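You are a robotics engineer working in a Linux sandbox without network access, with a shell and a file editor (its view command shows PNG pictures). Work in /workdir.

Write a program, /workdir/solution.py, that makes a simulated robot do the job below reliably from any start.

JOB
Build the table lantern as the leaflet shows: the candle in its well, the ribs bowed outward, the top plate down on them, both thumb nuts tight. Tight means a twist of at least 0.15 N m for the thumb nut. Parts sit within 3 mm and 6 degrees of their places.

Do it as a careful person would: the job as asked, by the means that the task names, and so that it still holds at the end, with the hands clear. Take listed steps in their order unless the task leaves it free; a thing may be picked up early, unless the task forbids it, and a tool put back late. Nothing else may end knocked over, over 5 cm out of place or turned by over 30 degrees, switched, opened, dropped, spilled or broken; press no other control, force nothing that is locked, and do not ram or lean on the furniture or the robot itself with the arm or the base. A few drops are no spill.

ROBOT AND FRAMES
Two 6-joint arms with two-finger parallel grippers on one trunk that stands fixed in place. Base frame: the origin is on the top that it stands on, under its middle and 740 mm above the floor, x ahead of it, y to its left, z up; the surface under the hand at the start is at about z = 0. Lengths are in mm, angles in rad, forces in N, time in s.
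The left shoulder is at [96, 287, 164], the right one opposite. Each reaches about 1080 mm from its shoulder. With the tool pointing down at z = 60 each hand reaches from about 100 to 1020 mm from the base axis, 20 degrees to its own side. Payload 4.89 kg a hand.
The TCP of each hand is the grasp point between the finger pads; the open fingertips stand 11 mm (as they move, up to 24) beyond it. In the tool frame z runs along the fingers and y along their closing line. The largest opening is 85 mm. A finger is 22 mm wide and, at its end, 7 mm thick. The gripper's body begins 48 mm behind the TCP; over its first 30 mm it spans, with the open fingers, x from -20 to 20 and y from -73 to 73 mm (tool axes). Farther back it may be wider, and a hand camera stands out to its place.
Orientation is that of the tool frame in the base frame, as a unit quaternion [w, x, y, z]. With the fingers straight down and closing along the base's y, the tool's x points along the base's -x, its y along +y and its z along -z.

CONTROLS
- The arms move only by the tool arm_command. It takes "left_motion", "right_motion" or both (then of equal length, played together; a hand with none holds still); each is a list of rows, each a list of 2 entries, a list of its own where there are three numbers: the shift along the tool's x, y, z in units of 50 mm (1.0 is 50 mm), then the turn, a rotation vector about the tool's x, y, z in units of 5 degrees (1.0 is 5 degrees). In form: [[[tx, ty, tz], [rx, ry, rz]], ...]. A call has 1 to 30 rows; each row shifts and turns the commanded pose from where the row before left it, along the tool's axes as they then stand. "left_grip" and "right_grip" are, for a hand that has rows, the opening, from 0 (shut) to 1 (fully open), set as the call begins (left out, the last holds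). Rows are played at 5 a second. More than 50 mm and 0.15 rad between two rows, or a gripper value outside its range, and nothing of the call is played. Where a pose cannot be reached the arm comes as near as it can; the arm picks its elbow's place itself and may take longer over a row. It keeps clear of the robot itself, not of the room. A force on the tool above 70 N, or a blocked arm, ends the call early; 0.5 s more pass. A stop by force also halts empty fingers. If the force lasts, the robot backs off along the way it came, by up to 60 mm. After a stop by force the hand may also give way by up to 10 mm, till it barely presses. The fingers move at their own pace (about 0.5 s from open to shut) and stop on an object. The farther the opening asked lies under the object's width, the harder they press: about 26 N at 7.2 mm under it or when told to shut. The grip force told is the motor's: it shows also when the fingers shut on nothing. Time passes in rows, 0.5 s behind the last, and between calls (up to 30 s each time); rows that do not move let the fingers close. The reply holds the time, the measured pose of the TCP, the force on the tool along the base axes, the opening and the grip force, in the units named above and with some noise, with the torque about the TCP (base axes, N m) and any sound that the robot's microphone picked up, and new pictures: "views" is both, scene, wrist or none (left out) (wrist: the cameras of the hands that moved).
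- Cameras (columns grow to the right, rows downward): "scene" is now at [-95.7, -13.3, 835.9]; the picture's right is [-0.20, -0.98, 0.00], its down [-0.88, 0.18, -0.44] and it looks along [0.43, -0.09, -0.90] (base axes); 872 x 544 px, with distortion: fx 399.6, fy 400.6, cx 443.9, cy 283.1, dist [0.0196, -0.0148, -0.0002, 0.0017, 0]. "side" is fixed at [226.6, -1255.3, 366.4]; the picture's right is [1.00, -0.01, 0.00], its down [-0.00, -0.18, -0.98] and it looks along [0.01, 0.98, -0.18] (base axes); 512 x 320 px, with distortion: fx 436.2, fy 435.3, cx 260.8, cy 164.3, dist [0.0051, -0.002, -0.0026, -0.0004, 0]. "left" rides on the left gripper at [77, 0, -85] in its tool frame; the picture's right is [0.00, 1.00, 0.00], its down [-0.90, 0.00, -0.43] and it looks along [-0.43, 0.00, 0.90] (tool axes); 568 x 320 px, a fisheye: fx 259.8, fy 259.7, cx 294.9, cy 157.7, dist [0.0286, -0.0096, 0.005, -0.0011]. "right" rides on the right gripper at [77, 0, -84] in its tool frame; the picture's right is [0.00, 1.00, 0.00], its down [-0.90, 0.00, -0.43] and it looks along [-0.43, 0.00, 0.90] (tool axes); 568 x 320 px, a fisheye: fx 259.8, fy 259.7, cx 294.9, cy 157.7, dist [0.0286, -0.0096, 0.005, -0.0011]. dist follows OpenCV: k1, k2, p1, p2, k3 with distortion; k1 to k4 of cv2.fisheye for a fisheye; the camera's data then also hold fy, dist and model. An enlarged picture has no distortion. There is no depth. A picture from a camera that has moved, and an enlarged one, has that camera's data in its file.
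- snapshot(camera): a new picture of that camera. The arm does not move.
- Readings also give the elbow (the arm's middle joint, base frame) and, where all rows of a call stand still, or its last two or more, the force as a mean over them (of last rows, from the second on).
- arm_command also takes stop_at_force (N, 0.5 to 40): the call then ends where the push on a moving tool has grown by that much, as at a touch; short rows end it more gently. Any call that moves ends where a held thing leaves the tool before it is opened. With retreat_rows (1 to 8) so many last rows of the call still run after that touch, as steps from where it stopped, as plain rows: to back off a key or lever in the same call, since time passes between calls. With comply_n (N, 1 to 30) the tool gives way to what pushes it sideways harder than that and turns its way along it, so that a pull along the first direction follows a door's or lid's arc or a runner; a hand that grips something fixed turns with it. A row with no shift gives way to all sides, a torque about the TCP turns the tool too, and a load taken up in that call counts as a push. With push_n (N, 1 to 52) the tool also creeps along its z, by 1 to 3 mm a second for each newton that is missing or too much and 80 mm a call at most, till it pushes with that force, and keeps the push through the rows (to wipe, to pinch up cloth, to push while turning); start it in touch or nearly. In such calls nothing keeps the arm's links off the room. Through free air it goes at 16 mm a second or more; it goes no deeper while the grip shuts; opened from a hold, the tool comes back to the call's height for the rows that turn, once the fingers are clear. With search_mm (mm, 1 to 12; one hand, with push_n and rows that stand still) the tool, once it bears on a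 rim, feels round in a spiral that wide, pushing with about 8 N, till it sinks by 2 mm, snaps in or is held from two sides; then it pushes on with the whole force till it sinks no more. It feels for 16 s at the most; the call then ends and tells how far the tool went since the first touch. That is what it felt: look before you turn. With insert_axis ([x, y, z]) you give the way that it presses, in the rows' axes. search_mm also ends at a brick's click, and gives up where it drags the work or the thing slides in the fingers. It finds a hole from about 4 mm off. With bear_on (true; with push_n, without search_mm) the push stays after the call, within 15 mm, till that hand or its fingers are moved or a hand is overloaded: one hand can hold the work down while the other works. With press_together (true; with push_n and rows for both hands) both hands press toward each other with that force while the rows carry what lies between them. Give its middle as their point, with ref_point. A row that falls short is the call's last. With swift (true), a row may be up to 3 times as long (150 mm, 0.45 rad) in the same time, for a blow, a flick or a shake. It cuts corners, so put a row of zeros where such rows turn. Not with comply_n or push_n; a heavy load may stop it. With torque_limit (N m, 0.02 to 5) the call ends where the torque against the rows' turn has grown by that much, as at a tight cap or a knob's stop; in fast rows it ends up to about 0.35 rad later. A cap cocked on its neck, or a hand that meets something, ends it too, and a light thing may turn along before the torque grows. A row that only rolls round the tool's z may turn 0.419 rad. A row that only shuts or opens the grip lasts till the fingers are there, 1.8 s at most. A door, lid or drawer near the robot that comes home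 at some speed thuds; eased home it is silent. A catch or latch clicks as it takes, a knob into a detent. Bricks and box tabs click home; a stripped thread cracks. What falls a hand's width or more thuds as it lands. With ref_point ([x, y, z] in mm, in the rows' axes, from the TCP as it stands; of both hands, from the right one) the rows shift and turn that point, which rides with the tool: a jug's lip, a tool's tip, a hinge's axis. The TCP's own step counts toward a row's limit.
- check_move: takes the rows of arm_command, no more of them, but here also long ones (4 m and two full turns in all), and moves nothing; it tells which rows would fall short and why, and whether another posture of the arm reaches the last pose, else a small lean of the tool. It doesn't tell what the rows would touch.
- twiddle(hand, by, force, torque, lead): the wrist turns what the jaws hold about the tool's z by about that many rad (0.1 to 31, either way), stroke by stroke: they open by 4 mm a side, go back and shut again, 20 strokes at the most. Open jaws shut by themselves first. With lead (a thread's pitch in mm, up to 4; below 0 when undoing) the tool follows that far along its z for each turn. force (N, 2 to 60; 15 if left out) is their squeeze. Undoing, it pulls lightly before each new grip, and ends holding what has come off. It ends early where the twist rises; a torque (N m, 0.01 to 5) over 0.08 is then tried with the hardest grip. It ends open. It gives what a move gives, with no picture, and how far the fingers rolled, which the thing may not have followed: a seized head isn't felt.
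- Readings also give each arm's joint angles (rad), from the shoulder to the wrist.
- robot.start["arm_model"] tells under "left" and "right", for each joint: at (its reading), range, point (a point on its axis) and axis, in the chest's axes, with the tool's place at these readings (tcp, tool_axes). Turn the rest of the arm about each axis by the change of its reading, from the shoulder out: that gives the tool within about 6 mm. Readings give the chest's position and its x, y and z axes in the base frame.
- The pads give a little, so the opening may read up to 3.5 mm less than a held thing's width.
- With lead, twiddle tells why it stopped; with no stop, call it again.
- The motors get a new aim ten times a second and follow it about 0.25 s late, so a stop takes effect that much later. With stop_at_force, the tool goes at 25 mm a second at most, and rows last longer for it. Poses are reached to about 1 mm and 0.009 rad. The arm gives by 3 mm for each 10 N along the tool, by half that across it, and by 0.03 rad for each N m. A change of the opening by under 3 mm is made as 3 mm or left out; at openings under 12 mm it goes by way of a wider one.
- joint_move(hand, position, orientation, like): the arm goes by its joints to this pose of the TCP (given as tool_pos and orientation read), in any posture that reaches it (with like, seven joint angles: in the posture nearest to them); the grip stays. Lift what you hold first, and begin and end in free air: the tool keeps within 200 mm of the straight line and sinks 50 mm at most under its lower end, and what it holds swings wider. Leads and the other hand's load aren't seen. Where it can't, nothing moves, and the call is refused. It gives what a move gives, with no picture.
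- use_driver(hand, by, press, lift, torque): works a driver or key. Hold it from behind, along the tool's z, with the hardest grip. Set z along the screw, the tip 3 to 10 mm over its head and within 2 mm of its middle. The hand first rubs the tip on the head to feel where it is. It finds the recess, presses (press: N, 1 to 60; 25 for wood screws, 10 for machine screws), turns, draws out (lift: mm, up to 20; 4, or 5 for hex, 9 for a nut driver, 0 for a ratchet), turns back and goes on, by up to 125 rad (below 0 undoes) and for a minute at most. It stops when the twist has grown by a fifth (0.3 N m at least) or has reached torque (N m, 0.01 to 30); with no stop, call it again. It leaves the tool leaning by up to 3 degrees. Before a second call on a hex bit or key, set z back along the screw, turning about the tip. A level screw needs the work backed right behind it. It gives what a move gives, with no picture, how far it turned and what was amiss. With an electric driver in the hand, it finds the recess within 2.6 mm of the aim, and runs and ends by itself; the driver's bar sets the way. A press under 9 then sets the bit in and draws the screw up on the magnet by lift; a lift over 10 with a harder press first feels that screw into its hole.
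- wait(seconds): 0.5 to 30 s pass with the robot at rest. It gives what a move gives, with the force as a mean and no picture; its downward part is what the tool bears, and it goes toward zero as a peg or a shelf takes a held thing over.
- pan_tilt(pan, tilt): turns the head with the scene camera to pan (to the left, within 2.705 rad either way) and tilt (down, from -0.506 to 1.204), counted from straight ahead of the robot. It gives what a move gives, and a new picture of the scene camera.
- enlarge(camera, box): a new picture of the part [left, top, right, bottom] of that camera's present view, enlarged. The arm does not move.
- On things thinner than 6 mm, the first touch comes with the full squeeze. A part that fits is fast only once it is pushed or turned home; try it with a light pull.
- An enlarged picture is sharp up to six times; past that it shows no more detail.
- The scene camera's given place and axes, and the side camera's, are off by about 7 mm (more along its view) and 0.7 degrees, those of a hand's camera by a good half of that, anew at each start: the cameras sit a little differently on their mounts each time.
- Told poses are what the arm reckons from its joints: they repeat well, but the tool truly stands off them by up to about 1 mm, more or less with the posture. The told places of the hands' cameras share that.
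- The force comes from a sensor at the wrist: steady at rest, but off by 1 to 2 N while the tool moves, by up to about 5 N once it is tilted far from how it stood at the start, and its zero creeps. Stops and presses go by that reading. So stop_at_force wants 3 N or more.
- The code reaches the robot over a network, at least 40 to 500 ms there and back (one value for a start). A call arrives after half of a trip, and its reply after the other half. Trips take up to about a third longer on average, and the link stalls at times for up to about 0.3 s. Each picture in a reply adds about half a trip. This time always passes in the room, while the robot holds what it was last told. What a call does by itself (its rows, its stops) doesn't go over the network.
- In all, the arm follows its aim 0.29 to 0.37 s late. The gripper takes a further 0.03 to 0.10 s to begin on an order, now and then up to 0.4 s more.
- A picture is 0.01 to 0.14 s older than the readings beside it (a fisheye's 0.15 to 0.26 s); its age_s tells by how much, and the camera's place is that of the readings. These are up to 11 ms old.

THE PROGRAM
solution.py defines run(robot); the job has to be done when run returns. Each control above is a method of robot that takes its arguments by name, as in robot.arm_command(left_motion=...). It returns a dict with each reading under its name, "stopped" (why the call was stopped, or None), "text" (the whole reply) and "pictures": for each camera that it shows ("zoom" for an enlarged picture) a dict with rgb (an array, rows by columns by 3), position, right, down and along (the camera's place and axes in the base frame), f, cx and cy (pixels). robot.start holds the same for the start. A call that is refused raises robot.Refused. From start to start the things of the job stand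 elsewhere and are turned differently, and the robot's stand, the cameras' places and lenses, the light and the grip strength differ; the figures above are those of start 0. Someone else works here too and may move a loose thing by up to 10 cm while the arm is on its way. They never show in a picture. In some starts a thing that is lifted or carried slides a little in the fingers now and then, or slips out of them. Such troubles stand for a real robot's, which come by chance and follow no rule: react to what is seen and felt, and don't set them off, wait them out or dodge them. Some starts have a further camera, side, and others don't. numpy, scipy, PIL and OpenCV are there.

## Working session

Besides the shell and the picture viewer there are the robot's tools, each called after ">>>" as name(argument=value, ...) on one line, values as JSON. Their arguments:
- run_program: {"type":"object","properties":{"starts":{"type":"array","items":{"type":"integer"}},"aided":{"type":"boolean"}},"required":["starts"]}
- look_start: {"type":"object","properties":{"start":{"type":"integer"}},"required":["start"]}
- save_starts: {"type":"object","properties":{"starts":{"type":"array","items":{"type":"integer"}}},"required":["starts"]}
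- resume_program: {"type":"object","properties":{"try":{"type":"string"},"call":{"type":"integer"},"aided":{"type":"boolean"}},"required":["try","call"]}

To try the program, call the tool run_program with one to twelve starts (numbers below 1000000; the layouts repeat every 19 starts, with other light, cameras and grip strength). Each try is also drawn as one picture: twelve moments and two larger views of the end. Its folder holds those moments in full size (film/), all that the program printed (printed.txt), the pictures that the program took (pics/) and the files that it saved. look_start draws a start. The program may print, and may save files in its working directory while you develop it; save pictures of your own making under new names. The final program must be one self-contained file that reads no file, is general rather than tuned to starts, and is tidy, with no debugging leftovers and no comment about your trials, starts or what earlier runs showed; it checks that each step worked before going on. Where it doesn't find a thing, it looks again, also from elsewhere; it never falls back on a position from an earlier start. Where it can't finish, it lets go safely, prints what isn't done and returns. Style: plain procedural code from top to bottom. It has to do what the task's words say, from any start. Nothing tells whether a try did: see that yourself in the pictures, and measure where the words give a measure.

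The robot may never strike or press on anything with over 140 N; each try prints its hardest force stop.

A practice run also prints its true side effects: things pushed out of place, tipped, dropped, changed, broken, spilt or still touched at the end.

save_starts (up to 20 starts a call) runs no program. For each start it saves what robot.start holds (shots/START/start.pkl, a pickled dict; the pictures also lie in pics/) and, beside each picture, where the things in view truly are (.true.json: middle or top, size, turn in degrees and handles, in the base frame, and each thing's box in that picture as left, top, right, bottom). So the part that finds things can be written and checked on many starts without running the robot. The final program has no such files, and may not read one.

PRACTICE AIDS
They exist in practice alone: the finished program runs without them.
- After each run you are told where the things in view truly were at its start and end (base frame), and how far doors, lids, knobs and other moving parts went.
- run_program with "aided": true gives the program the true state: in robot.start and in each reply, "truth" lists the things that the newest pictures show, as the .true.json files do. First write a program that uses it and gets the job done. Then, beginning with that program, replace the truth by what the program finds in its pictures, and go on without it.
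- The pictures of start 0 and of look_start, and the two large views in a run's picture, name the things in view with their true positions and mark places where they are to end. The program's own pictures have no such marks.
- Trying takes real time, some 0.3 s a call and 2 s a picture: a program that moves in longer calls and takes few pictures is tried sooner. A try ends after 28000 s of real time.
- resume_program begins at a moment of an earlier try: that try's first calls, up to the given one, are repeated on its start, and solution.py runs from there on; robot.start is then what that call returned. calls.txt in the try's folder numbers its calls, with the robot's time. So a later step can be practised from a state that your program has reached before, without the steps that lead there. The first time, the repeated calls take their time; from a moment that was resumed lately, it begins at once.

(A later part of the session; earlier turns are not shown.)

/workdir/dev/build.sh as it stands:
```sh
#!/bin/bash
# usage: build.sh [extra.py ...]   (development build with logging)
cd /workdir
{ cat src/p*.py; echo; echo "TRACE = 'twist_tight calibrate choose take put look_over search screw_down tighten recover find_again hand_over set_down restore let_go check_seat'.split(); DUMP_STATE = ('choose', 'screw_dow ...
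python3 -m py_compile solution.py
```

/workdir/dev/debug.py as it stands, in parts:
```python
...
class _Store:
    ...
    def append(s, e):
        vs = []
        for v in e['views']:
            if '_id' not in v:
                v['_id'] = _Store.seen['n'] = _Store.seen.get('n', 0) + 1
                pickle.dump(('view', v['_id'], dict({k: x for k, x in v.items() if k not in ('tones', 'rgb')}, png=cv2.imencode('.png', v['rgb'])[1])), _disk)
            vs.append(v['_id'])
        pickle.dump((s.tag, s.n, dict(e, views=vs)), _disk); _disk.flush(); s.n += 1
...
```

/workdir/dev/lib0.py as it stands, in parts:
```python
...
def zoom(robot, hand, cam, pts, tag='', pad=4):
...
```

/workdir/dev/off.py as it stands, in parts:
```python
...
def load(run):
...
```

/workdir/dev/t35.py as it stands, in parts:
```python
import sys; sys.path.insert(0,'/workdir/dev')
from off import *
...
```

>>> run_program(starts=[1000,1001,1002,1003,1004,1005,1006,1007,1008,1009,1010,1011])

```text
start 1000: the program ran to its end; ended at 1118 s after 561 calls; force stops 0; side effects: none; picture: runs/068_start1000/film.png
truly, at the start (base frame, mm): lantern base middle [362.0, 39.0, 78.0], turned 77.0 degrees; electric candle middle [402.0, 328.0, 35.0], turned -179.0 degrees; lantern rib middle [320.0, 176.0, 75.0], turned 90.0 degrees; lantern rib middle [365.0, 176.0, 75.0], turned 90.0 degrees; lantern rib middle [410.0, 176.0, 75.0], turned 90.0 degrees; lantern rib middle [320.0, -177.0, 75.0], turned -90.0 degrees; lantern rib middle [365.0, -177.0, 75.0], turned -90.0 degrees; lantern rib middle [410.0, -177.0, 75.0], turned -90.0 degrees; top plate middle [423.0, -343.0, 24.0], turned -175.0 degrees; thumb nut middle [371.0, 268.0, 8.0], turned -74.0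 degrees; thumb nut middle [124.0, 280.0, 8.0], turned 96.0 degrees; leaflet middle [609.0, 71.0, 133.0], turned -95.0 degrees
truly, at the end (base frame, mm): lantern base middle [366.0, 41.0, 78.0], turned 73.0 degrees; electric candle middle [365.0, 41.0, 41.0], turned 135.0 degrees; lantern rib middle [313.0, 57.0, 75.0], turned 163.0 degrees; lantern rib middle [353.0, 94.0, 75.0], turned 104.0 degrees; lantern rib middle [326.0, 4.0, 75.0], turned -137.0 degrees; lantern rib middle [378.0, -12.0, 75.0], turned -76.0 degrees; lantern rib middle [418.0, 26.0, 75.0], turned -16.0 degrees; lantern rib middle [405.0, 79.0, 75.0], turned 44.0 degrees; top plate middle [366.0, 41.0, 162.0], turned -106.0 degrees; thumb nut middle [381.0, 93.0, 151.0], turned 170.0 degrees; thumb nut middle [350.0, -10.0, 151.0], turned -67.0 degrees; leaflet middle [609.0, 71.0, 133.0], turned -95.0 degrees
no room to take the nut 1
the left arm has no free way
The lantern is built.

start 1001: the program ran to its end; ended at 812 s after 498 calls; force stops 0; side effects: none; picture: runs/068_start1001/film.png
truly, at the start (base frame, mm): lantern base middle [354.0, -83.0, 78.0], turned 119.0 degrees; electric candle middle [383.0, 262.0, 35.0], turned -64.0 degrees; lantern rib middle [270.0, 126.0, 75.0], turned 90.0 degrees; lantern rib middle [315.0, 126.0, 75.0], turned 90.0 degrees; lantern rib middle [360.0, 126.0, 75.0], turned 90.0 degrees; lantern rib middle [270.0, -227.0, 75.0], turned -90.0 degrees; lantern rib middle [315.0, -227.0, 75.0], turned -90.0 degrees; lantern rib middle [360.0, -227.0, 75.0], turned -90.0 degrees; top plate middle [290.0, -418.0, 24.0], turned -25.0 degrees; thumb nut middle [192.0, 227.0, 8.0], turned 146.0 degrees; thumb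 nut middle [335.0, 58.0, 8.0], turned -155.0 degrees; leaflet middle [579.0, -50.0, 133.0], turned -90.0 degrees; axle cap middle [340.0, -570.0, 9.0], turned -90.0 degrees
truly, at the end (base frame, mm): lantern base middle [364.0, -88.0, 78.0], turned 113.0 degrees; electric candle middle [363.0, -87.0, 41.0], turned -115.0 degrees; lantern rib middle [320.0, -55.0, 75.0], turned 143.0 degrees; lantern rib middle [357.0, -142.0, 75.0], turned -97.0 degrees; lantern rib middle [414.0, -66.0, 75.0], turned 23.0 degrees; lantern rib middle [314.0, -109.0, 75.0], turned -157.0 degrees; lantern rib middle [407.0, -121.0, 75.0], turned -36.0 degrees; lantern rib middle [370.0, -34.0, 75.0], turned 83.0 degrees; top plate middle [364.0, -88.0, 162.0], turned -67.0 degrees; thumb nut middle [342.0, -38.0, 151.0], turned 17.0 degrees; thumb nut middle [385.0, -137.0, 151.0], turned -178.0 degrees; leaflet middle [579.0, -50.0, 133.0], turned -90.0 degrees
The lantern is built.

start 1002: the program ran to its end; ended at 956 s after 524 calls; force stops 0; side effects: none; picture: runs/068_start1002/film.png
truly, at the start (base frame, mm): lantern base middle [211.0, 127.0, 78.0], turned 54.0 degrees; electric candle middle [87.0, 276.0, 35.0], turned -87.0 degrees; lantern rib middle [220.0, 327.0, 75.0], turned 90.0 degrees; lantern rib middle [265.0, 327.0, 75.0], turned 90.0 degrees; lantern rib middle [310.0, 327.0, 75.0], turned 90.0 degrees; lantern rib middle [220.0, -27.0, 75.0], turned -90.0 degrees; lantern rib middle [265.0, -27.0, 75.0], turned -90.0 degrees; lantern rib middle [310.0, -27.0, 75.0], turned -90.0 degrees; top plate middle [230.0, -170.0, 24.0], turned -96.0 degrees; thumb nut middle [151.0, 337.0, 8.0], turned 15.0 degrees; thumb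 nut middle [361.0, 351.0, 8.0], turned -116.0 degrees; axle cap middle [290.0, -370.0, 9.0], turned -90.0 degrees; green gear middle [305.0, -455.0, 10.0], turned 180.0 degrees; axle cap middle [230.0, -375.0, 9.0], turned -90.0 degrees; leaflet middle [529.0, 150.0, 133.0], turned -90.0 degrees; leaflet middle [529.0, -650.0, 133.0], turned -90.0 degrees
truly, at the end (base frame, mm): lantern base middle [211.0, 125.0, 78.0], turned 53.0 degrees; electric candle middle [210.0, 125.0, 41.0], turned -109.0 degrees; lantern rib middle [217.0, 179.0, 75.0], turned 83.0 degrees; lantern rib middle [161.0, 104.0, 75.0], turned -157.0 degrees; lantern rib middle [255.0, 93.0, 75.0], turned -37.0 degrees; lantern rib middle [261.0, 147.0, 75.0], turned 23.0 degrees; lantern rib middle [205.0, 71.0, 75.0], turned -97.0 degrees; lantern rib middle [167.0, 158.0, 75.0], turned 143.0 degrees; top plate middle [211.0, 126.0, 162.0], turned -126.0 degrees; thumb nut middle [179.0, 82.0, 151.0], turned 77.0 degrees; thumb nut middle [243.0, 169.0, 151.0], turned 107.0 degrees; leaflet middle [529.0, 150.0, 133.0], turned -90.0 degrees
The lantern is built.

start 1003: the program ran to its end; ended at 963 s after 587 calls; force stops 28, the hardest at 94 N; side effects: none; picture: runs/068_start1003/film.png
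truly, at the start (base frame, mm): lantern base middle [288.0, 65.0, 78.0], turned -80.0 degrees; electric candle middle [326.0, 463.0, 35.0], turned -47.0 degrees; lantern rib middle [320.0, 277.0, 75.0], turned 90.0 degrees; lantern rib middle [365.0, 277.0, 75.0], turned 90.0 degrees; lantern rib middle [410.0, 277.0, 75.0], turned 90.0 degrees; lantern rib middle [320.0, -77.0, 75.0], turned -90.0 degrees; lantern rib middle [365.0, -77.0, 75.0], turned -90.0 degrees; lantern rib middle [410.0, -77.0, 75.0], turned -90.0 degrees; top plate middle [299.0, -206.0, 24.0], turned 99.0 degrees; thumb nut middle [216.0, 239.0, 8.0], turned 119.0 degrees; thumb nut middle [398.0, 333.0, 8.0], turned -10.0 degrees; leaflet middle [620.0, 45.0, 133.0], turned -91.0 degrees; axle cap middle [390.0, -420.0, 9.0], turned -90.0 degrees; green gear middle [405.0, -505.0, 10.0], turned 180.0 degrees; axle cap middle [330.0, -425.0, 9.0], turned -90.0 degrees
truly, at the end (base frame, mm): lantern base middle [303.0, 67.0, 78.0], turned -87.0 degrees; electric candle middle [303.0, 66.0, 41.0], turned -127.0 degrees; lantern rib middle [357.0, 70.0, 75.0], turned 4.0 degrees; lantern rib middle [333.0, 22.0, 75.0], turned -56.0 degrees; lantern rib middle [327.0, 116.0, 75.0], turned 63.0 degrees; lantern rib middle [272.0, 113.0, 75.0], turned 123.0 degrees; lantern rib middle [248.0, 64.0, 75.0], turned -176.0 degrees; lantern rib middle [278.0, 18.0, 75.0], turned -117.0 degrees; top plate middle [303.0, 67.0, 162.0], turned 94.0 degrees; thumb nut middle [299.0, 121.0, 151.0], turned 112.0 degrees; thumb nut middle [306.0, 13.0, 151.0], turned -127.0 degrees; leaflet middle [620.0, 45.0, 133.0], turned -91.0 degrees
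the rib 5 does not go home
The lantern is built.

start 1004: the program ran to its end; ended at 820 s after 483 calls; force stops 0; side effects: none; picture: runs/068_start1004/film.png
truly, at the start (base frame, mm): lantern base middle [345.0, 123.0, 78.0], turned 119.0 degrees; electric candle middle [154.0, 214.0, 35.0], turned 117.0 degrees; lantern rib middle [270.0, 327.0, 75.0], turned 90.0 degrees; lantern rib middle [315.0, 327.0, 75.0], turned 90.0 degrees; lantern rib middle [360.0, 327.0, 75.0], turned 90.0 degrees; lantern rib middle [270.0, -27.0, 75.0], turned -90.0 degrees; lantern rib middle [315.0, -27.0, 75.0], turned -90.0 degrees; lantern rib middle [360.0, -27.0, 75.0], turned -90.0 degrees; top plate middle [337.0, -241.0, 24.0], turned 71.0 degrees; thumb nut middle [310.0, 399.0, 8.0], turned 136.0 degrees; thumb nut middle [364.0, 382.0, 8.0], turned -104.0 degrees; axle cap middle [340.0, -370.0, 9.0], turned -90.0 degrees; green gear middle [355.0, -455.0, 10.0], turned 180.0 degrees; axle cap middle [280.0, -375.0, 9.0], turned -90.0 degrees; blue gear middle [265.0, -460.0, 10.0], turned 110.0 degrees; leaflet middle [579.0, -650.0, 133.0], turned -90.0 degrees
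truly, at the end (base frame, mm): lantern base middle [349.0, 120.0, 78.0], turned 117.0 degrees; electric candle middle [349.0, 121.0, 41.0], turned 129.0 degrees; lantern rib middle [300.0, 96.0, 75.0], turned -154.0 degrees; lantern rib middle [346.0, 66.0, 75.0], turned -93.0 degrees; lantern rib middle [303.0, 150.0, 75.0], turned 147.0 degrees; lantern rib middle [398.0, 145.0, 75.0], turned 26.0 degrees; lantern rib middle [352.0, 174.0, 75.0], turned 87.0 degrees; lantern rib middle [394.0, 90.0, 75.0], turned -34.0 degrees; top plate middle [349.0, 120.0, 162.0], turned 117.0 degrees; thumb nut middle [325.0, 168.0, 151.0], turned 80.0 degrees; thumb nut middle [373.0, 72.0, 151.0], turned -90.0 degrees; leaflet middle [581.0, 161.0, 133.0], turned -91.0 degrees
The lantern is built.

start 1005: the program ran to its end; ended at 1090 s after 637 calls; force stops 0; side effects: none; picture: runs/068_start1005/film.png
truly, at the start (base frame, mm): lantern base middle [207.0, 102.0, 78.0], turned -168.0 degrees; electric candle middle [276.0, 358.0, 35.0], turned 29.0 degrees; lantern rib middle [220.0, 226.0, 75.0], turned 90.0 degrees; lantern rib middle [265.0, 226.0, 75.0], turned 90.0 degrees; lantern rib middle [310.0, 226.0, 75.0], turned 90.0 degrees; lantern rib middle [220.0, -127.0, 75.0], turned -90.0 degrees; lantern rib middle [265.0, -127.0, 75.0], turned -90.0 degrees; lantern rib middle [310.0, -127.0, 75.0], turned -90.0 degrees; top plate middle [274.0, -270.0, 24.0], turned 96.0 degrees; thumb nut middle [67.0, 126.0, 8.0], turned -50.0 degrees; thumb nut middle [274.0, 432.0, 8.0], turned -92.0 degrees; leaflet middle [513.0, 69.0, 133.0], turned -88.0 degrees
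truly, at the end (base frame, mm): lantern base middle [209.0, 108.0, 78.0], turned -169.0 degrees; electric candle middle [209.0, 107.0, 41.0], turned 52.0 degrees; lantern rib middle [199.0, 162.0, 75.0], turned 101.0 degrees; lantern rib middle [250.0, 143.0, 75.0], turned 40.0 degrees; lantern rib middle [158.0, 126.0, 75.0], turned 161.0 degrees; lantern rib middle [168.0, 72.0, 75.0], turned -139.0 degrees; lantern rib middle [219.0, 54.0, 75.0], turned -79.0 degrees; lantern rib middle [261.0, 90.0, 75.0], turned -20.0 degrees; top plate middle [209.0, 108.0, 162.0], turned -169.0 degrees; thumb nut middle [156.0, 98.0, 151.0], turned -69.0 degrees; thumb nut middle [262.0, 118.0, 151.0], turned -119.0 degrees; leaflet middle [513.0, 69.0, 133.0], turned -88.0 degrees
the candle is not in the fingers
cannot see how the rib 4 sits in the fingers
cannot see how the rib 4 sits in the fingers
no room to put the rib 4 as it sits in the fingers
The lantern is built.

start 1006: the program ran to its end; ended at 883 s after 507 calls; force stops 0; side effects: none; picture: runs/068_start1006/film.png
truly, at the start (base frame, mm): lantern base middle [251.0, -22.0, 78.0], turned -131.0 degrees; electric candle middle [105.0, 166.0, 35.0], turned -116.0 degrees; lantern rib middle [270.0, 176.0, 75.0], turned 90.0 degrees; lantern rib middle [315.0, 176.0, 75.0], turned 90.0 degrees; lantern rib middle [360.0, 176.0, 75.0], turned 90.0 degrees; lantern rib middle [270.0, -177.0, 75.0], turned -90.0 degrees; lantern rib middle [315.0, -177.0, 75.0], turned -90.0 degrees; lantern rib middle [360.0, -177.0, 75.0], turned -90.0 degrees; top plate middle [249.0, -379.0, 24.0], turned -23.0 degrees; thumb nut middle [313.0, 249.0, 8.0], turned 160.0 degrees; thumb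 nut middle [533.0, 270.0, 8.0], turned 39.0 degrees; leaflet middle [542.0, -4.0, 133.0], turned -89.0 degrees
truly, at the end (base frame, mm): lantern base middle [252.0, -30.0, 78.0], turned -133.0 degrees; electric candle middle [251.0, -30.0, 41.0], turned -159.0 degrees; lantern rib middle [212.0, 8.0, 75.0], turned 137.0 degrees; lantern rib middle [200.0, -46.0, 75.0], turned -163.0 degrees; lantern rib middle [265.0, 24.0, 75.0], turned 78.0 degrees; lantern rib middle [240.0, -83.0, 75.0], turned -103.0 degrees; lantern rib middle [292.0, -67.0, 75.0], turned -43.0 degrees; lantern rib middle [304.0, -13.0, 75.0], turned 17.0 degrees; top plate middle [252.0, -30.0, 162.0], turned 47.0 degrees; thumb nut middle [289.0, 10.0, 151.0], turned -178.0 degrees; thumb nut middle [216.0, -69.0, 151.0], turned -95.0 degrees; leaflet middle [542.0, -4.0, 133.0], turned -89.0 degrees
no room to take the nut 2
The lantern is built.

start 1007: the program ran to its end; ended at 831 s after 514 calls; force stops 0; side effects: none; picture: runs/068_start1007/film.png
truly, at the start (base frame, mm): lantern base middle [242.0, 20.0, 78.0], turned -153.0 degrees; electric candle middle [393.0, 296.0, 35.0], turned 33.0 degrees; lantern rib middle [270.0, 226.0, 75.0], turned 90.0 degrees; lantern rib middle [315.0, 226.0, 75.0], turned 90.0 degrees; lantern rib middle [360.0, 226.0, 75.0], turned 90.0 degrees; lantern rib middle [270.0, -127.0, 75.0], turned -90.0 degrees; lantern rib middle [315.0, -127.0, 75.0], turned -90.0 degrees; lantern rib middle [360.0, -127.0, 75.0], turned -90.0 degrees; top plate middle [242.0, -310.0, 24.0], turned 177.0 degrees; thumb nut middle [170.0, 161.0, 8.0], turned -126.0 degrees; thumb nut middle [184.0, 228.0, 8.0], turned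 -90.0 degrees; leaflet middle [543.0, -7.0, 133.0], turned -87.0 degrees
truly, at the end (base frame, mm): lantern base middle [252.0, 23.0, 78.0], turned -157.0 degrees; electric candle middle [252.0, 23.0, 41.0], turned 10.0 degrees; lantern rib middle [285.0, 66.0, 75.0], turned 52.0 degrees; lantern rib middle [198.0, 30.0, 75.0], turned 173.0 degrees; lantern rib middle [231.0, 73.0, 75.0], turned 112.0 degrees; lantern rib middle [219.0, -20.0, 75.0], turned -128.0 degrees; lantern rib middle [273.0, -27.0, 75.0], turned -67.0 degrees; lantern rib middle [306.0, 16.0, 75.0], turned -7.0 degrees; top plate middle [252.0, 23.0, 162.0], turned -157.0 degrees; thumb nut middle [302.0, 44.0, 151.0], turned -107.0 degrees; thumb nut middle [202.0, 2.0, 151.0], turned -136.0 degrees; leaflet middle [543.0, -7.0, 133.0], turned -87.0 degrees
the left arm has no free way
the left arm has no free way
The lantern is built.

start 1008: the program ran to its end; ended at 922 s after 532 calls; force stops 0; side effects: none; picture: runs/068_start1008/film.png
truly, at the start (base frame, mm): lantern base middle [253.0, 64.0, 78.0], turned -133.0 degrees; electric candle middle [449.0, 237.0, 35.0], turned 85.0 degrees; lantern rib middle [320.0, 226.0, 75.0], turned 90.0 degrees; lantern rib middle [365.0, 226.0, 75.0], turned 90.0 degrees; lantern rib middle [410.0, 226.0, 75.0], turned 90.0 degrees; lantern rib middle [320.0, -127.0, 75.0], turned -90.0 degrees; lantern rib middle [365.0, -127.0, 75.0], turned -90.0 degrees; lantern rib middle [410.0, -127.0, 75.0], turned -90.0 degrees; top plate middle [262.0, -285.0, 24.0], turned 76.0 degrees; thumb nut middle [431.0, 361.0, 8.0], turned -83.0 degrees; thumb nut middle [202.0, 225.0, 8.0], turned 94.0 degrees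; leaflet middle [587.0, -25.0, 133.0], turned -79.0 degrees
truly, at the end (base frame, mm): lantern base middle [255.0, 63.0, 78.0], turned -133.0 degrees; electric candle middle [255.0, 64.0, 41.0], turned 8.0 degrees; lantern rib middle [295.0, 26.0, 75.0], turned -42.0 degrees; lantern rib middle [267.0, 116.0, 75.0], turned 77.0 degrees; lantern rib middle [203.0, 46.0, 75.0], turned -163.0 degrees; lantern rib middle [215.0, 100.0, 75.0], turned 137.0 degrees; lantern rib middle [243.0, 10.0, 75.0], turned -103.0 degrees; lantern rib middle [307.0, 79.0, 75.0], turned 18.0 degrees; top plate middle [254.0, 63.0, 162.0], turned -133.0 degrees; thumb nut middle [218.0, 23.0, 151.0], turned -135.0 degrees; thumb nut middle [291.0, 102.0, 151.0], turned 147.0 degrees; leaflet middle [587.0, -25.0, 133.0], turned -79.0 degrees
the top has slipped out of the fingers
The lantern is built.

start 1009: the program ran to its end; ended at 991 s after 496 calls; force stops 0; side effects: none; picture: runs/068_start1009/film.png
truly, at the start (base frame, mm): lantern base middle [265.0, 156.0, 78.0], turned -17.0 degrees; electric candle middle [462.0, 222.0, 35.0], turned 6.0 degrees; lantern rib middle [320.0, 327.0, 75.0], turned 90.0 degrees; lantern rib middle [365.0, 327.0, 75.0], turned 90.0 degrees; lantern rib middle [410.0, 327.0, 75.0], turned 90.0 degrees; lantern rib middle [320.0, -27.0, 75.0], turned -90.0 degrees; lantern rib middle [365.0, -27.0, 75.0], turned -90.0 degrees; lantern rib middle [410.0, -27.0, 75.0], turned -90.0 degrees; top plate middle [488.0, -180.0, 24.0], turned 10.0 degrees; thumb nut middle [490.0, 320.0, 8.0], turned 140.0 degrees; thumb nut middle [310.0, 469.0, 8.0], turned -127.0 degrees; axle cap middle [390.0, -370.0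, 9.0], turned -90.0 degrees; green gear middle [405.0, -455.0, 10.0], turned 180.0 degrees; leaflet middle [629.0, -650.0, 133.0], turned -90.0 degrees; axle cap middle [330.0, -375.0, 9.0], turned -90.0 degrees
truly, at the end (base frame, mm): lantern base middle [270.0, 152.0, 78.0], turned -20.0 degrees; electric candle middle [270.0, 152.0, 41.0], turned 1.0 degrees; lantern rib middle [251.0, 101.0, 75.0], turned -110.0 degrees; lantern rib middle [323.0, 162.0, 75.0], turned 10.0 degrees; lantern rib middle [234.0, 194.0, 75.0], turned 130.0 degrees; lantern rib middle [305.0, 110.0, 75.0], turned -50.0 degrees; lantern rib middle [216.0, 142.0, 75.0], turned -170.0 degrees; lantern rib middle [288.0, 204.0, 75.0], turned 70.0 degrees; top plate middle [270.0, 152.0, 162.0], turned -19.0 degrees; thumb nut middle [219.0, 171.0, 151.0], turned 165.0 degrees; thumb nut middle [320.0, 134.0, 151.0], turned 119.0 degrees
The lantern is built.

start 1010: the program ran to its end; ended at 1135 s after 631 calls; force stops 0; side effects: none; picture: runs/068_start1010/film.png
truly, at the start (base frame, mm): lantern base middle [356.0, 98.0, 78.0], turned 14.0 degrees; electric candle middle [494.0, 271.0, 35.0], turned -176.0 degrees; lantern rib middle [320.0, 226.0, 75.0], turned 90.0 degrees; lantern rib middle [365.0, 226.0, 75.0], turned 90.0 degrees; lantern rib middle [410.0, 226.0, 75.0], turned 90.0 degrees; lantern rib middle [320.0, -127.0, 75.0], turned -90.0 degrees; lantern rib middle [365.0, -127.0, 75.0], turned -90.0 degrees; lantern rib middle [410.0, -127.0, 75.0], turned -90.0 degrees; top plate middle [408.0, -316.0, 24.0], turned 160.0 degrees; thumb nut middle [188.0, 57.0, 8.0], turned -177.0 degrees; thumb nut middle [187.0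, 238.0, 8.0], turned -62.0 degrees; leaflet middle [575.0, 8.0, 133.0], turned -93.0 degrees
truly, at the end (base frame, mm): lantern base middle [359.0, 97.0, 78.0], turned 11.0 degrees; electric candle middle [359.0, 96.0, 41.0], turned 155.0 degrees; lantern rib middle [349.0, 151.0, 75.0], turned 101.0 degrees; lantern rib middle [401.0, 133.0, 75.0], turned 41.0 degrees; lantern rib middle [308.0, 115.0, 75.0], turned 161.0 degrees; lantern rib middle [318.0, 61.0, 75.0], turned -139.0 degrees; lantern rib middle [369.0, 43.0, 75.0], turned -79.0 degrees; lantern rib middle [411.0, 79.0, 75.0], turned -19.0 degrees; top plate middle [359.0, 97.0, 162.0], turned -169.0 degrees; thumb nut middle [306.0, 87.0, 151.0], turned -117.0 degrees; thumb nut middle [412.0, 107.0, 151.0], turned 120.0 degrees; leaflet middle [575.0, 8.0, 133.0], turned -93.0 degrees
the rib 6 has slipped out of the fingers
the rib 6 has slipped out of the fingers
the nut 1 has slipped out of the fingers
no room to put the nut 1 as it sits in the fingers
The lantern is built.

start 1011: the program ran to its end; ended at 865 s after 514 calls; force stops 0; side effects: none; picture: runs/068_start1011/film.png
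truly, at the start (base frame, mm): lantern base middle [162.0, 113.0, 78.0], turned -175.0 degrees; electric candle middle [162.0, 271.0, 35.0], turned -66.0 degrees; lantern rib middle [220.0, 327.0, 75.0], turned 90.0 degrees; lantern rib middle [265.0, 327.0, 75.0], turned 90.0 degrees; lantern rib middle [310.0, 327.0, 75.0], turned 90.0 degrees; lantern rib middle [220.0, -27.0, 75.0], turned -90.0 degrees; lantern rib middle [265.0, -27.0, 75.0], turned -90.0 degrees; lantern rib middle [310.0, -27.0, 75.0], turned -90.0 degrees; top plate middle [353.0, -237.0, 24.0], turned 137.0 degrees; thumb nut middle [234.0, 535.0, 8.0], turned -165.0 degrees; thumb nut middle [245.0, 249.0, 8.0], turned -176.0 degrees; axle cap middle [290.0, -370.0, 9.0], turned -90.0 degrees; green gear middle [305.0, -455.0, 10.0], turned 180.0 degrees; axle cap middle [230.0, -375.0, 9.0], turned -90.0 degrees; leaflet middle [529.0, -650.0, 133.0], turned -90.0 degrees; leaflet middle [521.0, 109.0, 133.0], turned -92.0 degrees
truly, at the end (base frame, mm): lantern base middle [169.0, 115.0, 78.0], turned -179.0 degrees; electric candle middle [170.0, 115.0, 41.0], turned -108.0 degrees; lantern rib middle [121.0, 142.0, 75.0], turned 152.0 degrees; lantern rib middle [215.0, 144.0, 75.0], turned 32.0 degrees; lantern rib middle [170.0, 61.0, 75.0], turned -89.0 degrees; lantern rib middle [168.0, 170.0, 75.0], turned 92.0 degrees; lantern rib middle [217.0, 90.0, 75.0], turned -28.0 degrees; lantern rib middle [123.0, 87.0, 75.0], turned -149.0 degrees; top plate middle [169.0, 116.0, 162.0], turned -179.0 degrees; thumb nut middle [115.0, 114.0, 151.0], turned 118.0 degrees; thumb nut middle [223.0, 117.0, 151.0], turned -144.0 degrees; leaflet middle [521.0, 109.0, 133.0],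 turned -92.0 degrees
The lantern is built.
```

```bash
cd /workdir; cp solution.py tmp/solution_068.py; ls runs/068_start1003 | head; head -c 400 runs/068_start1003/calls.txt; echo; grep -n -i "stop" runs/068_start1003/calls.txt | cut -c1-200 | sed -n 8,24p; wc -l runs/068_start1003/calls.txt
```

```text
calls.txt
film
film.png
pics
printed.txt
solution.py
1 1.7 s arm_command
2 3.4 s arm_command
3 3.5 s snapshot
4 3.6 s snapshot
5 9.3 s arm_command
6 9.4 s snapshot
7 13.9 s arm_command
8 14.0 s enlarge
9 14.1 s snapshot
10 17.5 s arm_command
11 17.6 s enlarge
12 17.7 s snapshot
13 21.1 s arm_command
14 21.1 s enlarge
15 21.2 s snapshot
16 24.6 s arm_command
17 24.7 s enlarge
18 24.8 s snapshot
19 26.4 s arm_command
20 26.4 s enlarge
21 26.6 s snapsh
587 runs/068_start1003/calls.txt
```

```bash
cd /workdir; dev/build.sh; echo built
```

```text
built
```

>>> run_program(starts=[1003,1005], aided=true)

```text
start 1003: the program ran to its end; ended at 1189 s after 618 calls; force stops 0; side effects: none; picture: runs/069_start1003/film.png
truly, at the start (base frame, mm): lantern base middle [288.0, 65.0, 78.0], turned -80.0 degrees; electric candle middle [326.0, 463.0, 35.0], turned -47.0 degrees; lantern rib middle [320.0, 277.0, 75.0], turned 90.0 degrees; lantern rib middle [365.0, 277.0, 75.0], turned 90.0 degrees; lantern rib middle [410.0, 277.0, 75.0], turned 90.0 degrees; lantern rib middle [320.0, -77.0, 75.0], turned -90.0 degrees; lantern rib middle [365.0, -77.0, 75.0], turned -90.0 degrees; lantern rib middle [410.0, -77.0, 75.0], turned -90.0 degrees; top plate middle [299.0, -206.0, 24.0], turned 99.0 degrees; thumb nut middle [216.0, 239.0, 8.0], turned 119.0 degrees; thumb nut middle [398.0, 333.0, 8.0], turned -10.0 degrees; leaflet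 middle [620.0, 45.0, 133.0], turned -91.0 degrees; axle cap middle [390.0, -420.0, 9.0], turned -90.0 degrees; green gear middle [405.0, -505.0, 10.0], turned 180.0 degrees; axle cap middle [330.0, -425.0, 9.0], turned -90.0 degrees
truly, at the end (base frame, mm): lantern base middle [291.0, 68.0, 78.0], turned -82.0 degrees; electric candle middle [292.0, 69.0, 41.0], turned -121.0 degrees; lantern rib middle [345.0, 76.0, 75.0], turned 8.0 degrees; lantern rib middle [312.0, 119.0, 75.0], turned 68.0 degrees; lantern rib middle [325.0, 25.0, 75.0], turned -52.0 degrees; lantern rib middle [237.0, 61.0, 75.0], turned -172.0 degrees; lantern rib middle [271.0, 18.0, 75.0], turned -112.0 degrees; lantern rib middle [258.0, 111.0, 75.0], turned 128.0 degrees; top plate middle [292.0, 68.0, 162.0], turned 98.0 degrees; thumb nut middle [284.0, 122.0, 151.0], turned 144.0 degrees; thumb nut middle [299.0, 15.0, 151.0], turned -144.0 degrees; leaflet middle [620.0, 45.0, 133.0], turned -91.0 degrees
the rib 2 has slipped out of the fingers
the rib 1 has slipped out of the fingers
the rib 1 has slipped out of the fingers
The lantern is built.

start 1005: the program ran to its end; ended at 849 s after 516 calls; force stops 0; side effects: none; picture: runs/069_start1005/film.png
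truly, at the start (base frame, mm): lantern base middle [207.0, 102.0, 78.0], turned -168.0 degrees; electric candle middle [276.0, 358.0, 35.0], turned 29.0 degrees; lantern rib middle [220.0, 226.0, 75.0], turned 90.0 degrees; lantern rib middle [265.0, 226.0, 75.0], turned 90.0 degrees; lantern rib middle [310.0, 226.0, 75.0], turned 90.0 degrees; lantern rib middle [220.0, -127.0, 75.0], turned -90.0 degrees; lantern rib middle [265.0, -127.0, 75.0], turned -90.0 degrees; lantern rib middle [310.0, -127.0, 75.0], turned -90.0 degrees; top plate middle [274.0, -270.0, 24.0], turned 96.0 degrees; thumb nut middle [67.0, 126.0, 8.0], turned -50.0 degrees; thumb nut middle [274.0, 432.0, 8.0], turned -92.0 degrees; leaflet middle [513.0, 69.0, 133.0], turned -88.0 degrees
truly, at the end (base frame, mm): lantern base middle [210.0, 105.0, 78.0], turned -173.0 degrees; electric candle middle [211.0, 105.0, 41.0], turned 21.0 degrees; lantern rib middle [204.0, 159.0, 75.0], turned 97.0 degrees; lantern rib middle [254.0, 138.0, 75.0], turned 37.0 degrees; lantern rib middle [160.0, 126.0, 75.0], turned 157.0 degrees; lantern rib middle [166.0, 72.0, 75.0], turned -143.0 degrees; lantern rib middle [217.0, 51.0, 75.0], turned -83.0 degrees; lantern rib middle [260.0, 84.0, 75.0], turned -23.0 degrees; top plate middle [210.0, 105.0, 162.0], turned -173.0 degrees; thumb nut middle [157.0, 98.0, 151.0], turned -98.0 degrees; thumb nut middle [264.0, 111.0, 151.0], turned -157.0 degrees; leaflet middle [513.0, 69.0, 133.0], turned -88.0 degrees
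The lantern is built.
```

```bash
cd /workdir/runs/068_start1003; python3 - <<'EOF'
import re, os, json
L = [l.split() for l in open('calls.txt')]
s = ''.join({'arm_command': 'a', 'enlarge': 'E', 'snapshot': 'S', 'twiddle': 'T'}.get(l[3], '?') for l in L)
for i in range(0, 400, 100): print(i + 1, L[i][1], s[i:i + 100])
f = sorted(os.listdir('pics')); print(len(f), f[60:66])
print(open('pics/' + [x for x in f if x.endswith('json')][40]).read()[:600])
EOF
```

```text
1 1.7 aaSSaSaESaESaESaESaESaaESaESaESaESaESaaEaaaEaaaEEaEEaEaaaEaaaEEaaEaaaEaaaEEaEEaEaaaaaaEaEEaEEaEaaaaa
101 154.4 aEaEEaEEaEaaaaaaEaEEaEEaEaaaaaaEaEEaEEaEaaaaaaEaEEaEEaEaaaEaEEaEEaEaaEaEEaEEaEaaEaaaaEEaEEaEaEaaaEEa
201 263.5 aEaaaaEaaaaEEaEEaEaaEaaaEEaaEaaaaEaaaEEaEEaEaaaaEaaaEEaaaEaaaaaEaaaEEaEEaEaaaEaaaEEaaEaaaEaaaEEaEEaE
301 416.6 aaaaEaaaEEaaEaaaaEaaaEEaEEaEaaEaaaEEaaaaaEaaaEaaaEEaEEaEaaEaaaEEaaaaEaaaEaaaEEaEEaEaaaEaaaEEaaEaaaaa
396 ['059_zoom.json', '059_zoom.png', '061_zoom.json', '061_zoom.png', '062_zoom.json', '062_zoom.png']
{"position": [297.5, 58.4, 264.7], "right": [0.172, -0.9852, 0.0021], "down": [-0.8884, -0.1542, 0.4325], "along": [-0.4257, -0.0762, -0.9017], "f": 623.2, "cx": 309.1, "cy": 505.3, "age_s": 0.213}
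```

```bash
cd /workdir/runs/068_start1003; python3 - <<'EOF'
import cv2, glob, numpy as np, json, sys
sys.path.insert(0, '/workdir/dev')
fs = [f for f in sorted(glob.glob('pics/*zoom.png')) if 72 <= int(f[5:8]) <= 172]
ims = []
for f in fs[::3][:16]:
    im = cv2.imread(f); k = 230 / max(im.shape[:2]); im = cv2.resize(im, None, fx=k, fy=k, interpolation=cv2.INTER_AREA)
    c = np.zeros((230, 230, 3), np.uint8); c[:im.shape[0], :im.shape[1]] = im
    cv2.putText(c, f[5:8], (2, 16), 0, 0.55, (0, 0, 255), 2); ims.append(c)
while len(ims) % 8: ims.append(0 * ims[0])
cv2.imwrite('/workdir/tmp/v.png', np.vstack([np.hstack(ims[i:i + 8]) for i in range(0, len(ims), 8)]))
print(' '.join('%s:%s' % (f[5:8], '/'.join('%.0f' % x for x in json.load(open(f[:-3] + 'json'))['position'])) for f in fs[:34]))
EOF
```

```text
075:360/38/242 076:360/38/242 080:363/-14/282 084:365/-13/208 090:298/58/265 091:298/58/265 093:298/66/221 094:298/66/221 097:296/66/188 105:290/64/191 107:289/62/192 108:289/62/192 111:292/64/191 112:292/64/191 114:297/66/189 122:288/70/192 124:288/69/192 125:288/69/192 128:290/68/192 129:290/69/192 131:294/68/190 139:286/69/193 141:286/68/193 142:286/68/194 144:291/68/192 145:291/68/192 148:297/69/190 155:291/70/192 158:291/68/192 159:291/68/192 161:292/69/192 162:292/69/192 164:302/69/189 172:299/68/190
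```

View /workdir/tmp/v.png

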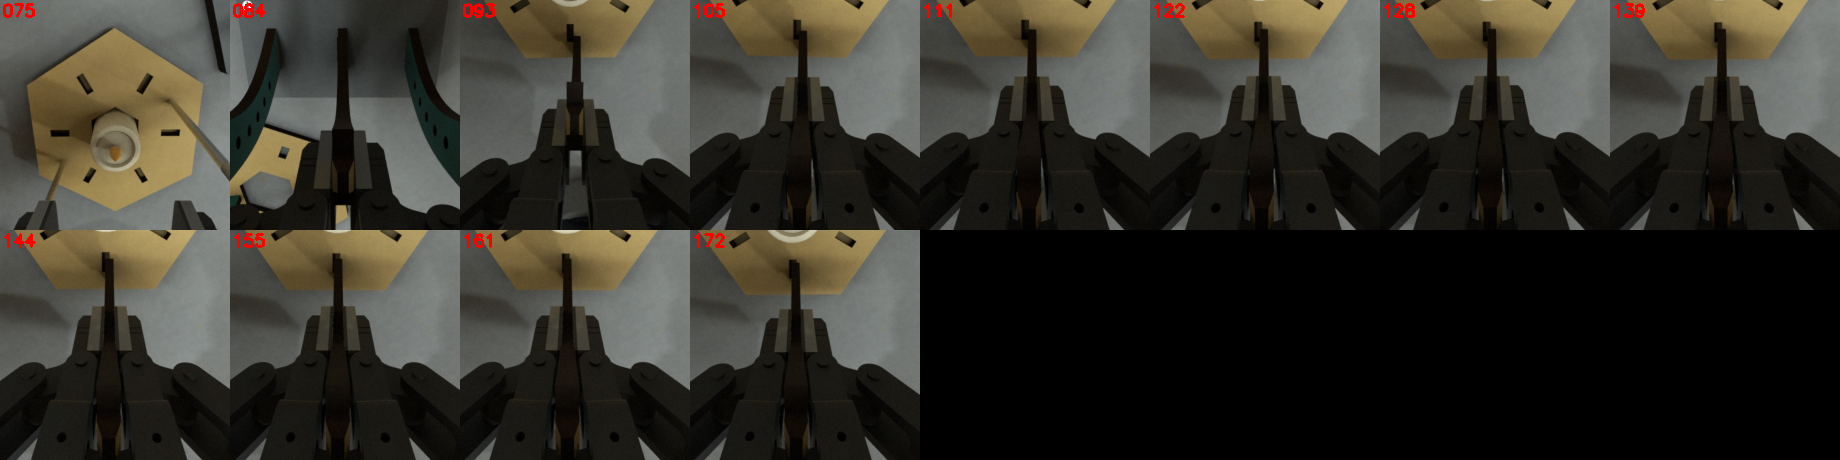

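```bash
cd /workdir/runs/068_start1003; python3 - <<'EOF'
import cv2, glob, numpy as np, json
ims = []
for n in ('084', '090', '093', '097', '105'):
    im = cv2.imread(f'pics/{n}_zoom.png'); k = 420 / im.shape[0]; im = cv2.resize(im, None, fx=k, fy=k, interpolation=cv2.INTER_AREA)
    im = (255 * (im / 255.) ** 0.55).astype(np.uint8); w = im.shape[1]; im = np.ascontiguousarray(im[:, w // 2 - 130:w // 2 + 130])
    cv2.putText(im, n, (2, 16), 0, 0.55, (0, 0, 255), 2); ims.append(im)
cv2.imwrite('/workdir/tmp/v.png', np.hstack(ims))
EOF
cd /workdir; grep -h "SLID" runs/06[679]_*/log.txt runs/04[46]_*/log.txt | sed 's/  */ /g' | cut -c1-130 | awk '{$1="";$2="";$3="";print}' | head -40
```

```text
   top 0.86 (first 0.16) (211.8 26.7 192.2|48.2 t0.3) [ 0.08 0.15 -6.14] [0.24 0.28 0.05] SLID
   rib 0.95 (first 0.62) (169.4 98.4 71.8|-156.0 t1.2) [ 1.92 -0.31 -3.45] [-0.19 -1.18 0.12] SLID
   rib 0.95 (first 0.59) (248.4 97.8 71.5|129.5 t1.4) [ 1.6 0.04 -2.72] [ 0.02 -1.09 -0.14] SLID
   rib 0.90 (first 0.57) (210.3 61.2 69.6|117.0 t1.4) [ 2.15 -0.36 -5.62] [-0.16 -1.32 -0.11] SLID
   rib 0.94 (first 0.49) (224.3 -26.6 62.9|-122.5 t0.4) [ 0.96 -0.26 -11.68] [-0.11 -0.36 0. ] SLID
   rib 0.83 (first 0.36) (305.2 89.7 49.6|16.8 t5.7) [ 8.23 -0.11 -25.2 ] [-0.05 -5.58 -0.01] SLID
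   nut 1.00 (first 0.03) (209.7 18.9 205.3|16.2 t0.2) [-0.15 0.17 3.73] [-0.03 0.03 -0.06] SLID
   candle 0.72 (first 0.11) (150.7 117.1 36.9|-123.5 t89.6) [ 0.17 0.11 -2.55] [-0.41 -1.08 -0.03] SLID
   rib 0.95 (first 0.49) (360.2 134.8 61.8|6.4 t0.6) [ -0.02 -0.34 -13.05] [-0.18 0.53 -0.17] SLID
   candle 0.91 (first 0.14) (276.5 70.9 58.3|176.4 t0.5) [ 0.07 -0.08 -4.82] [-0.07 -0.24 0.01] SLID
   top 0.98 (first 0.14) (261.3 81.4 195.4|-33.7 t2.7) [ 0.04 -2.15 -7.27] [-2.52 0.11 0.01] SLID
   top 0.93 (first 0.19) (263.5 83.2 190.7|-33.8 t3.6) [ 0.12 -1.57 -9.39] [-3.44 -0.04 -0. ] SLID
   rib 0.95 (first 0.58) (283.4 -71.9 69.7|-121.8 t1.3) [ 1.96 -0.08 -5.02] [-0.03 -1.21 0.04] SLID
   rib 0.94 (first 0.60) (252.0 -29.6 71.1|178.3 t1.0) [ 1.98 0.03 -3.21] [ 0.05 -1.09 0.03] SLID
   top 0.92 (first 0.75) (295.3 -20.5 200.2|148.4 t0.8) [-0.02 0.23 -2.33] [ 0.46 -0.03 -0.03] SLID
   top 0.77 (first 0.16) (310.5 -29.3 196.3|-30.9 t1.0) [ 0.14 1.18 -7.09] [1.27 0.25 0.02] SLID
   candle 0.84 (first 0.15) (284.7 56.3 60.1|-80.0 t0.1) [ 0.05 0.17 -3.39] [-0.07 0.1 0.01] SLID
   rib 0.94 (first 0.44) (237.4 47.1 68.6|-170.3 t2.8) [ 3.62 0.38 -6.33] [ 0.24 -2.56 -0.08] SLID
   rib 0.95 (first 0.48) (277.5 13.2 66.2|-110.2 t2.2) [ 3.53 -0.12 -7.45] [-0.08 -2.34 0.04] SLID
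   rib 0.84 (first 0.30) (330.6 26.2 49.9|-50.4 t5.3) [ 9.09 -0.28 -24.97] [-0.15 -5.35 -0.08] SLID
   top 0.78 (first 0.01) (288.2 54.6 185.9|99.6 t0.3) [ -0.05 -0.4 -15.8 ] [ 0.36 -0.06 -0.15] SLID
   rib 0.55 (first 0.45) (176.8 64.1 82.9|-137.2 t0.6) [1.05 0.27 8.49] [0.36 0.54 0.49] SLID
   rib 0.89 (first 0.49) (173.3 69.3 41.3|-137.7 t2.3) [-1.8 0.52 5.67] [0.31 2.23 0.01] SLID
   rib 0.55 (first 0.49) (256.4 99.3 79.6|-18.5 t0.9) [-1.62 -0.2 6.29] [-0.18 0.76 -0.01] SLID
   rib 0.88 (first 0.51) (173.7 73.0 39.7|-137.8 t0.4) [0.92 0.44 3.81] [0.23 0.2 0.06] SLID
   rib 0.96 (first 0.84) (352.6 -292.3 97.7|-60.5 t44.3) [ 0.55 -0.28 -3.14] [ 0.01 0.58 -0.19] SLID
   rib 0.93 (first 0.52) (275.0 -88.0 70.8|-89.3 t1.1) [ 1.56 -0.14 -2.65] [-0.1 -1.08 -0.47] SLID
   rib 0.90 (first 0.52) (228.3 -72.1 71.8|-148.8 t1.4) [ 1.82 0.06 -3.14] [ 0.01 -1.26 -0.24] SLID
   rib 0.62 (first 0.38) (316.1 -55.8 37.7|-28.4 t2.2) [ 3.97 -0.12 -37.41] [-0.05 -2.33 -0.05] SLID
   rib 0.76 (first 0.54) (310.9 -61.6 41.5|-27.9 t2.0) [1.95 0.09 4.13] [ 0.05 -1.9 0.01] SLID
   rib 0.87 (first 0.67) (312.2 -62.6 35.7|-27.9 t2.3) [3.01 0.12 3.62] [ 0.06 -2.15 0.03] SLID
   top 0.93 (first 0.28) (276.6 -38.0 198.2|-178.3 t0.2) [ 0.12 -0.07 -3.97] [-0.16 -0.09 -0.1 ] SLID
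   rib 0.93 (first 0.49) (307.8 42.8 72.1|167.3 t3.4) [ 5.66 -0.05 -2.57] [-0.04 -3.42 0.01] SLID
   rib 0.93 (first 0.40) (332.1 -4.8 69.1|-132.7 t2.5) [ 3.83 -0.49 -6.33] [-0.24 -2.45 0.02] SLID
   candle 0.94 (first 0.51) (449.7 -177.4 0.2|-59.9 t0.4) [-1.19 0.67 -2.62] [ 0.14 0.31 -0. ] SLID
   top 0.80 (first 0.19) (217.4 133.8 195.0|53.8 t0.2) [ 0.02 0.15 -5.87] [ 0.21 -0. -0.03] SLID
   candle 0.77 (first 0.17) (266.1 -36.7 21.9|-13.2 t0.2) [ 0.02 -0.07 -4.02] [0.02 0.14 0.01] SLID
   rib 0.84 (first 0.40) (218.6 -20.6 70.2|151.5 t2.1) [ 2.82 -0.15 -5.14] [-0.08 -2.15 0.09] SLID
   rib 0.84 (first 0.41) (230.7 -71.1 70.5|-149.0 t1.2) [ 1.88 0.14 -4.71] [ 0.06 -1.57 -0.17] SLID
   rib 0.88 (first 0.59) (414.6 37.1 71.6|-13.5 t1.4) [ 2.61 0.09 -4.72] [ 0.02 -1.41 -0.12] SLID
```

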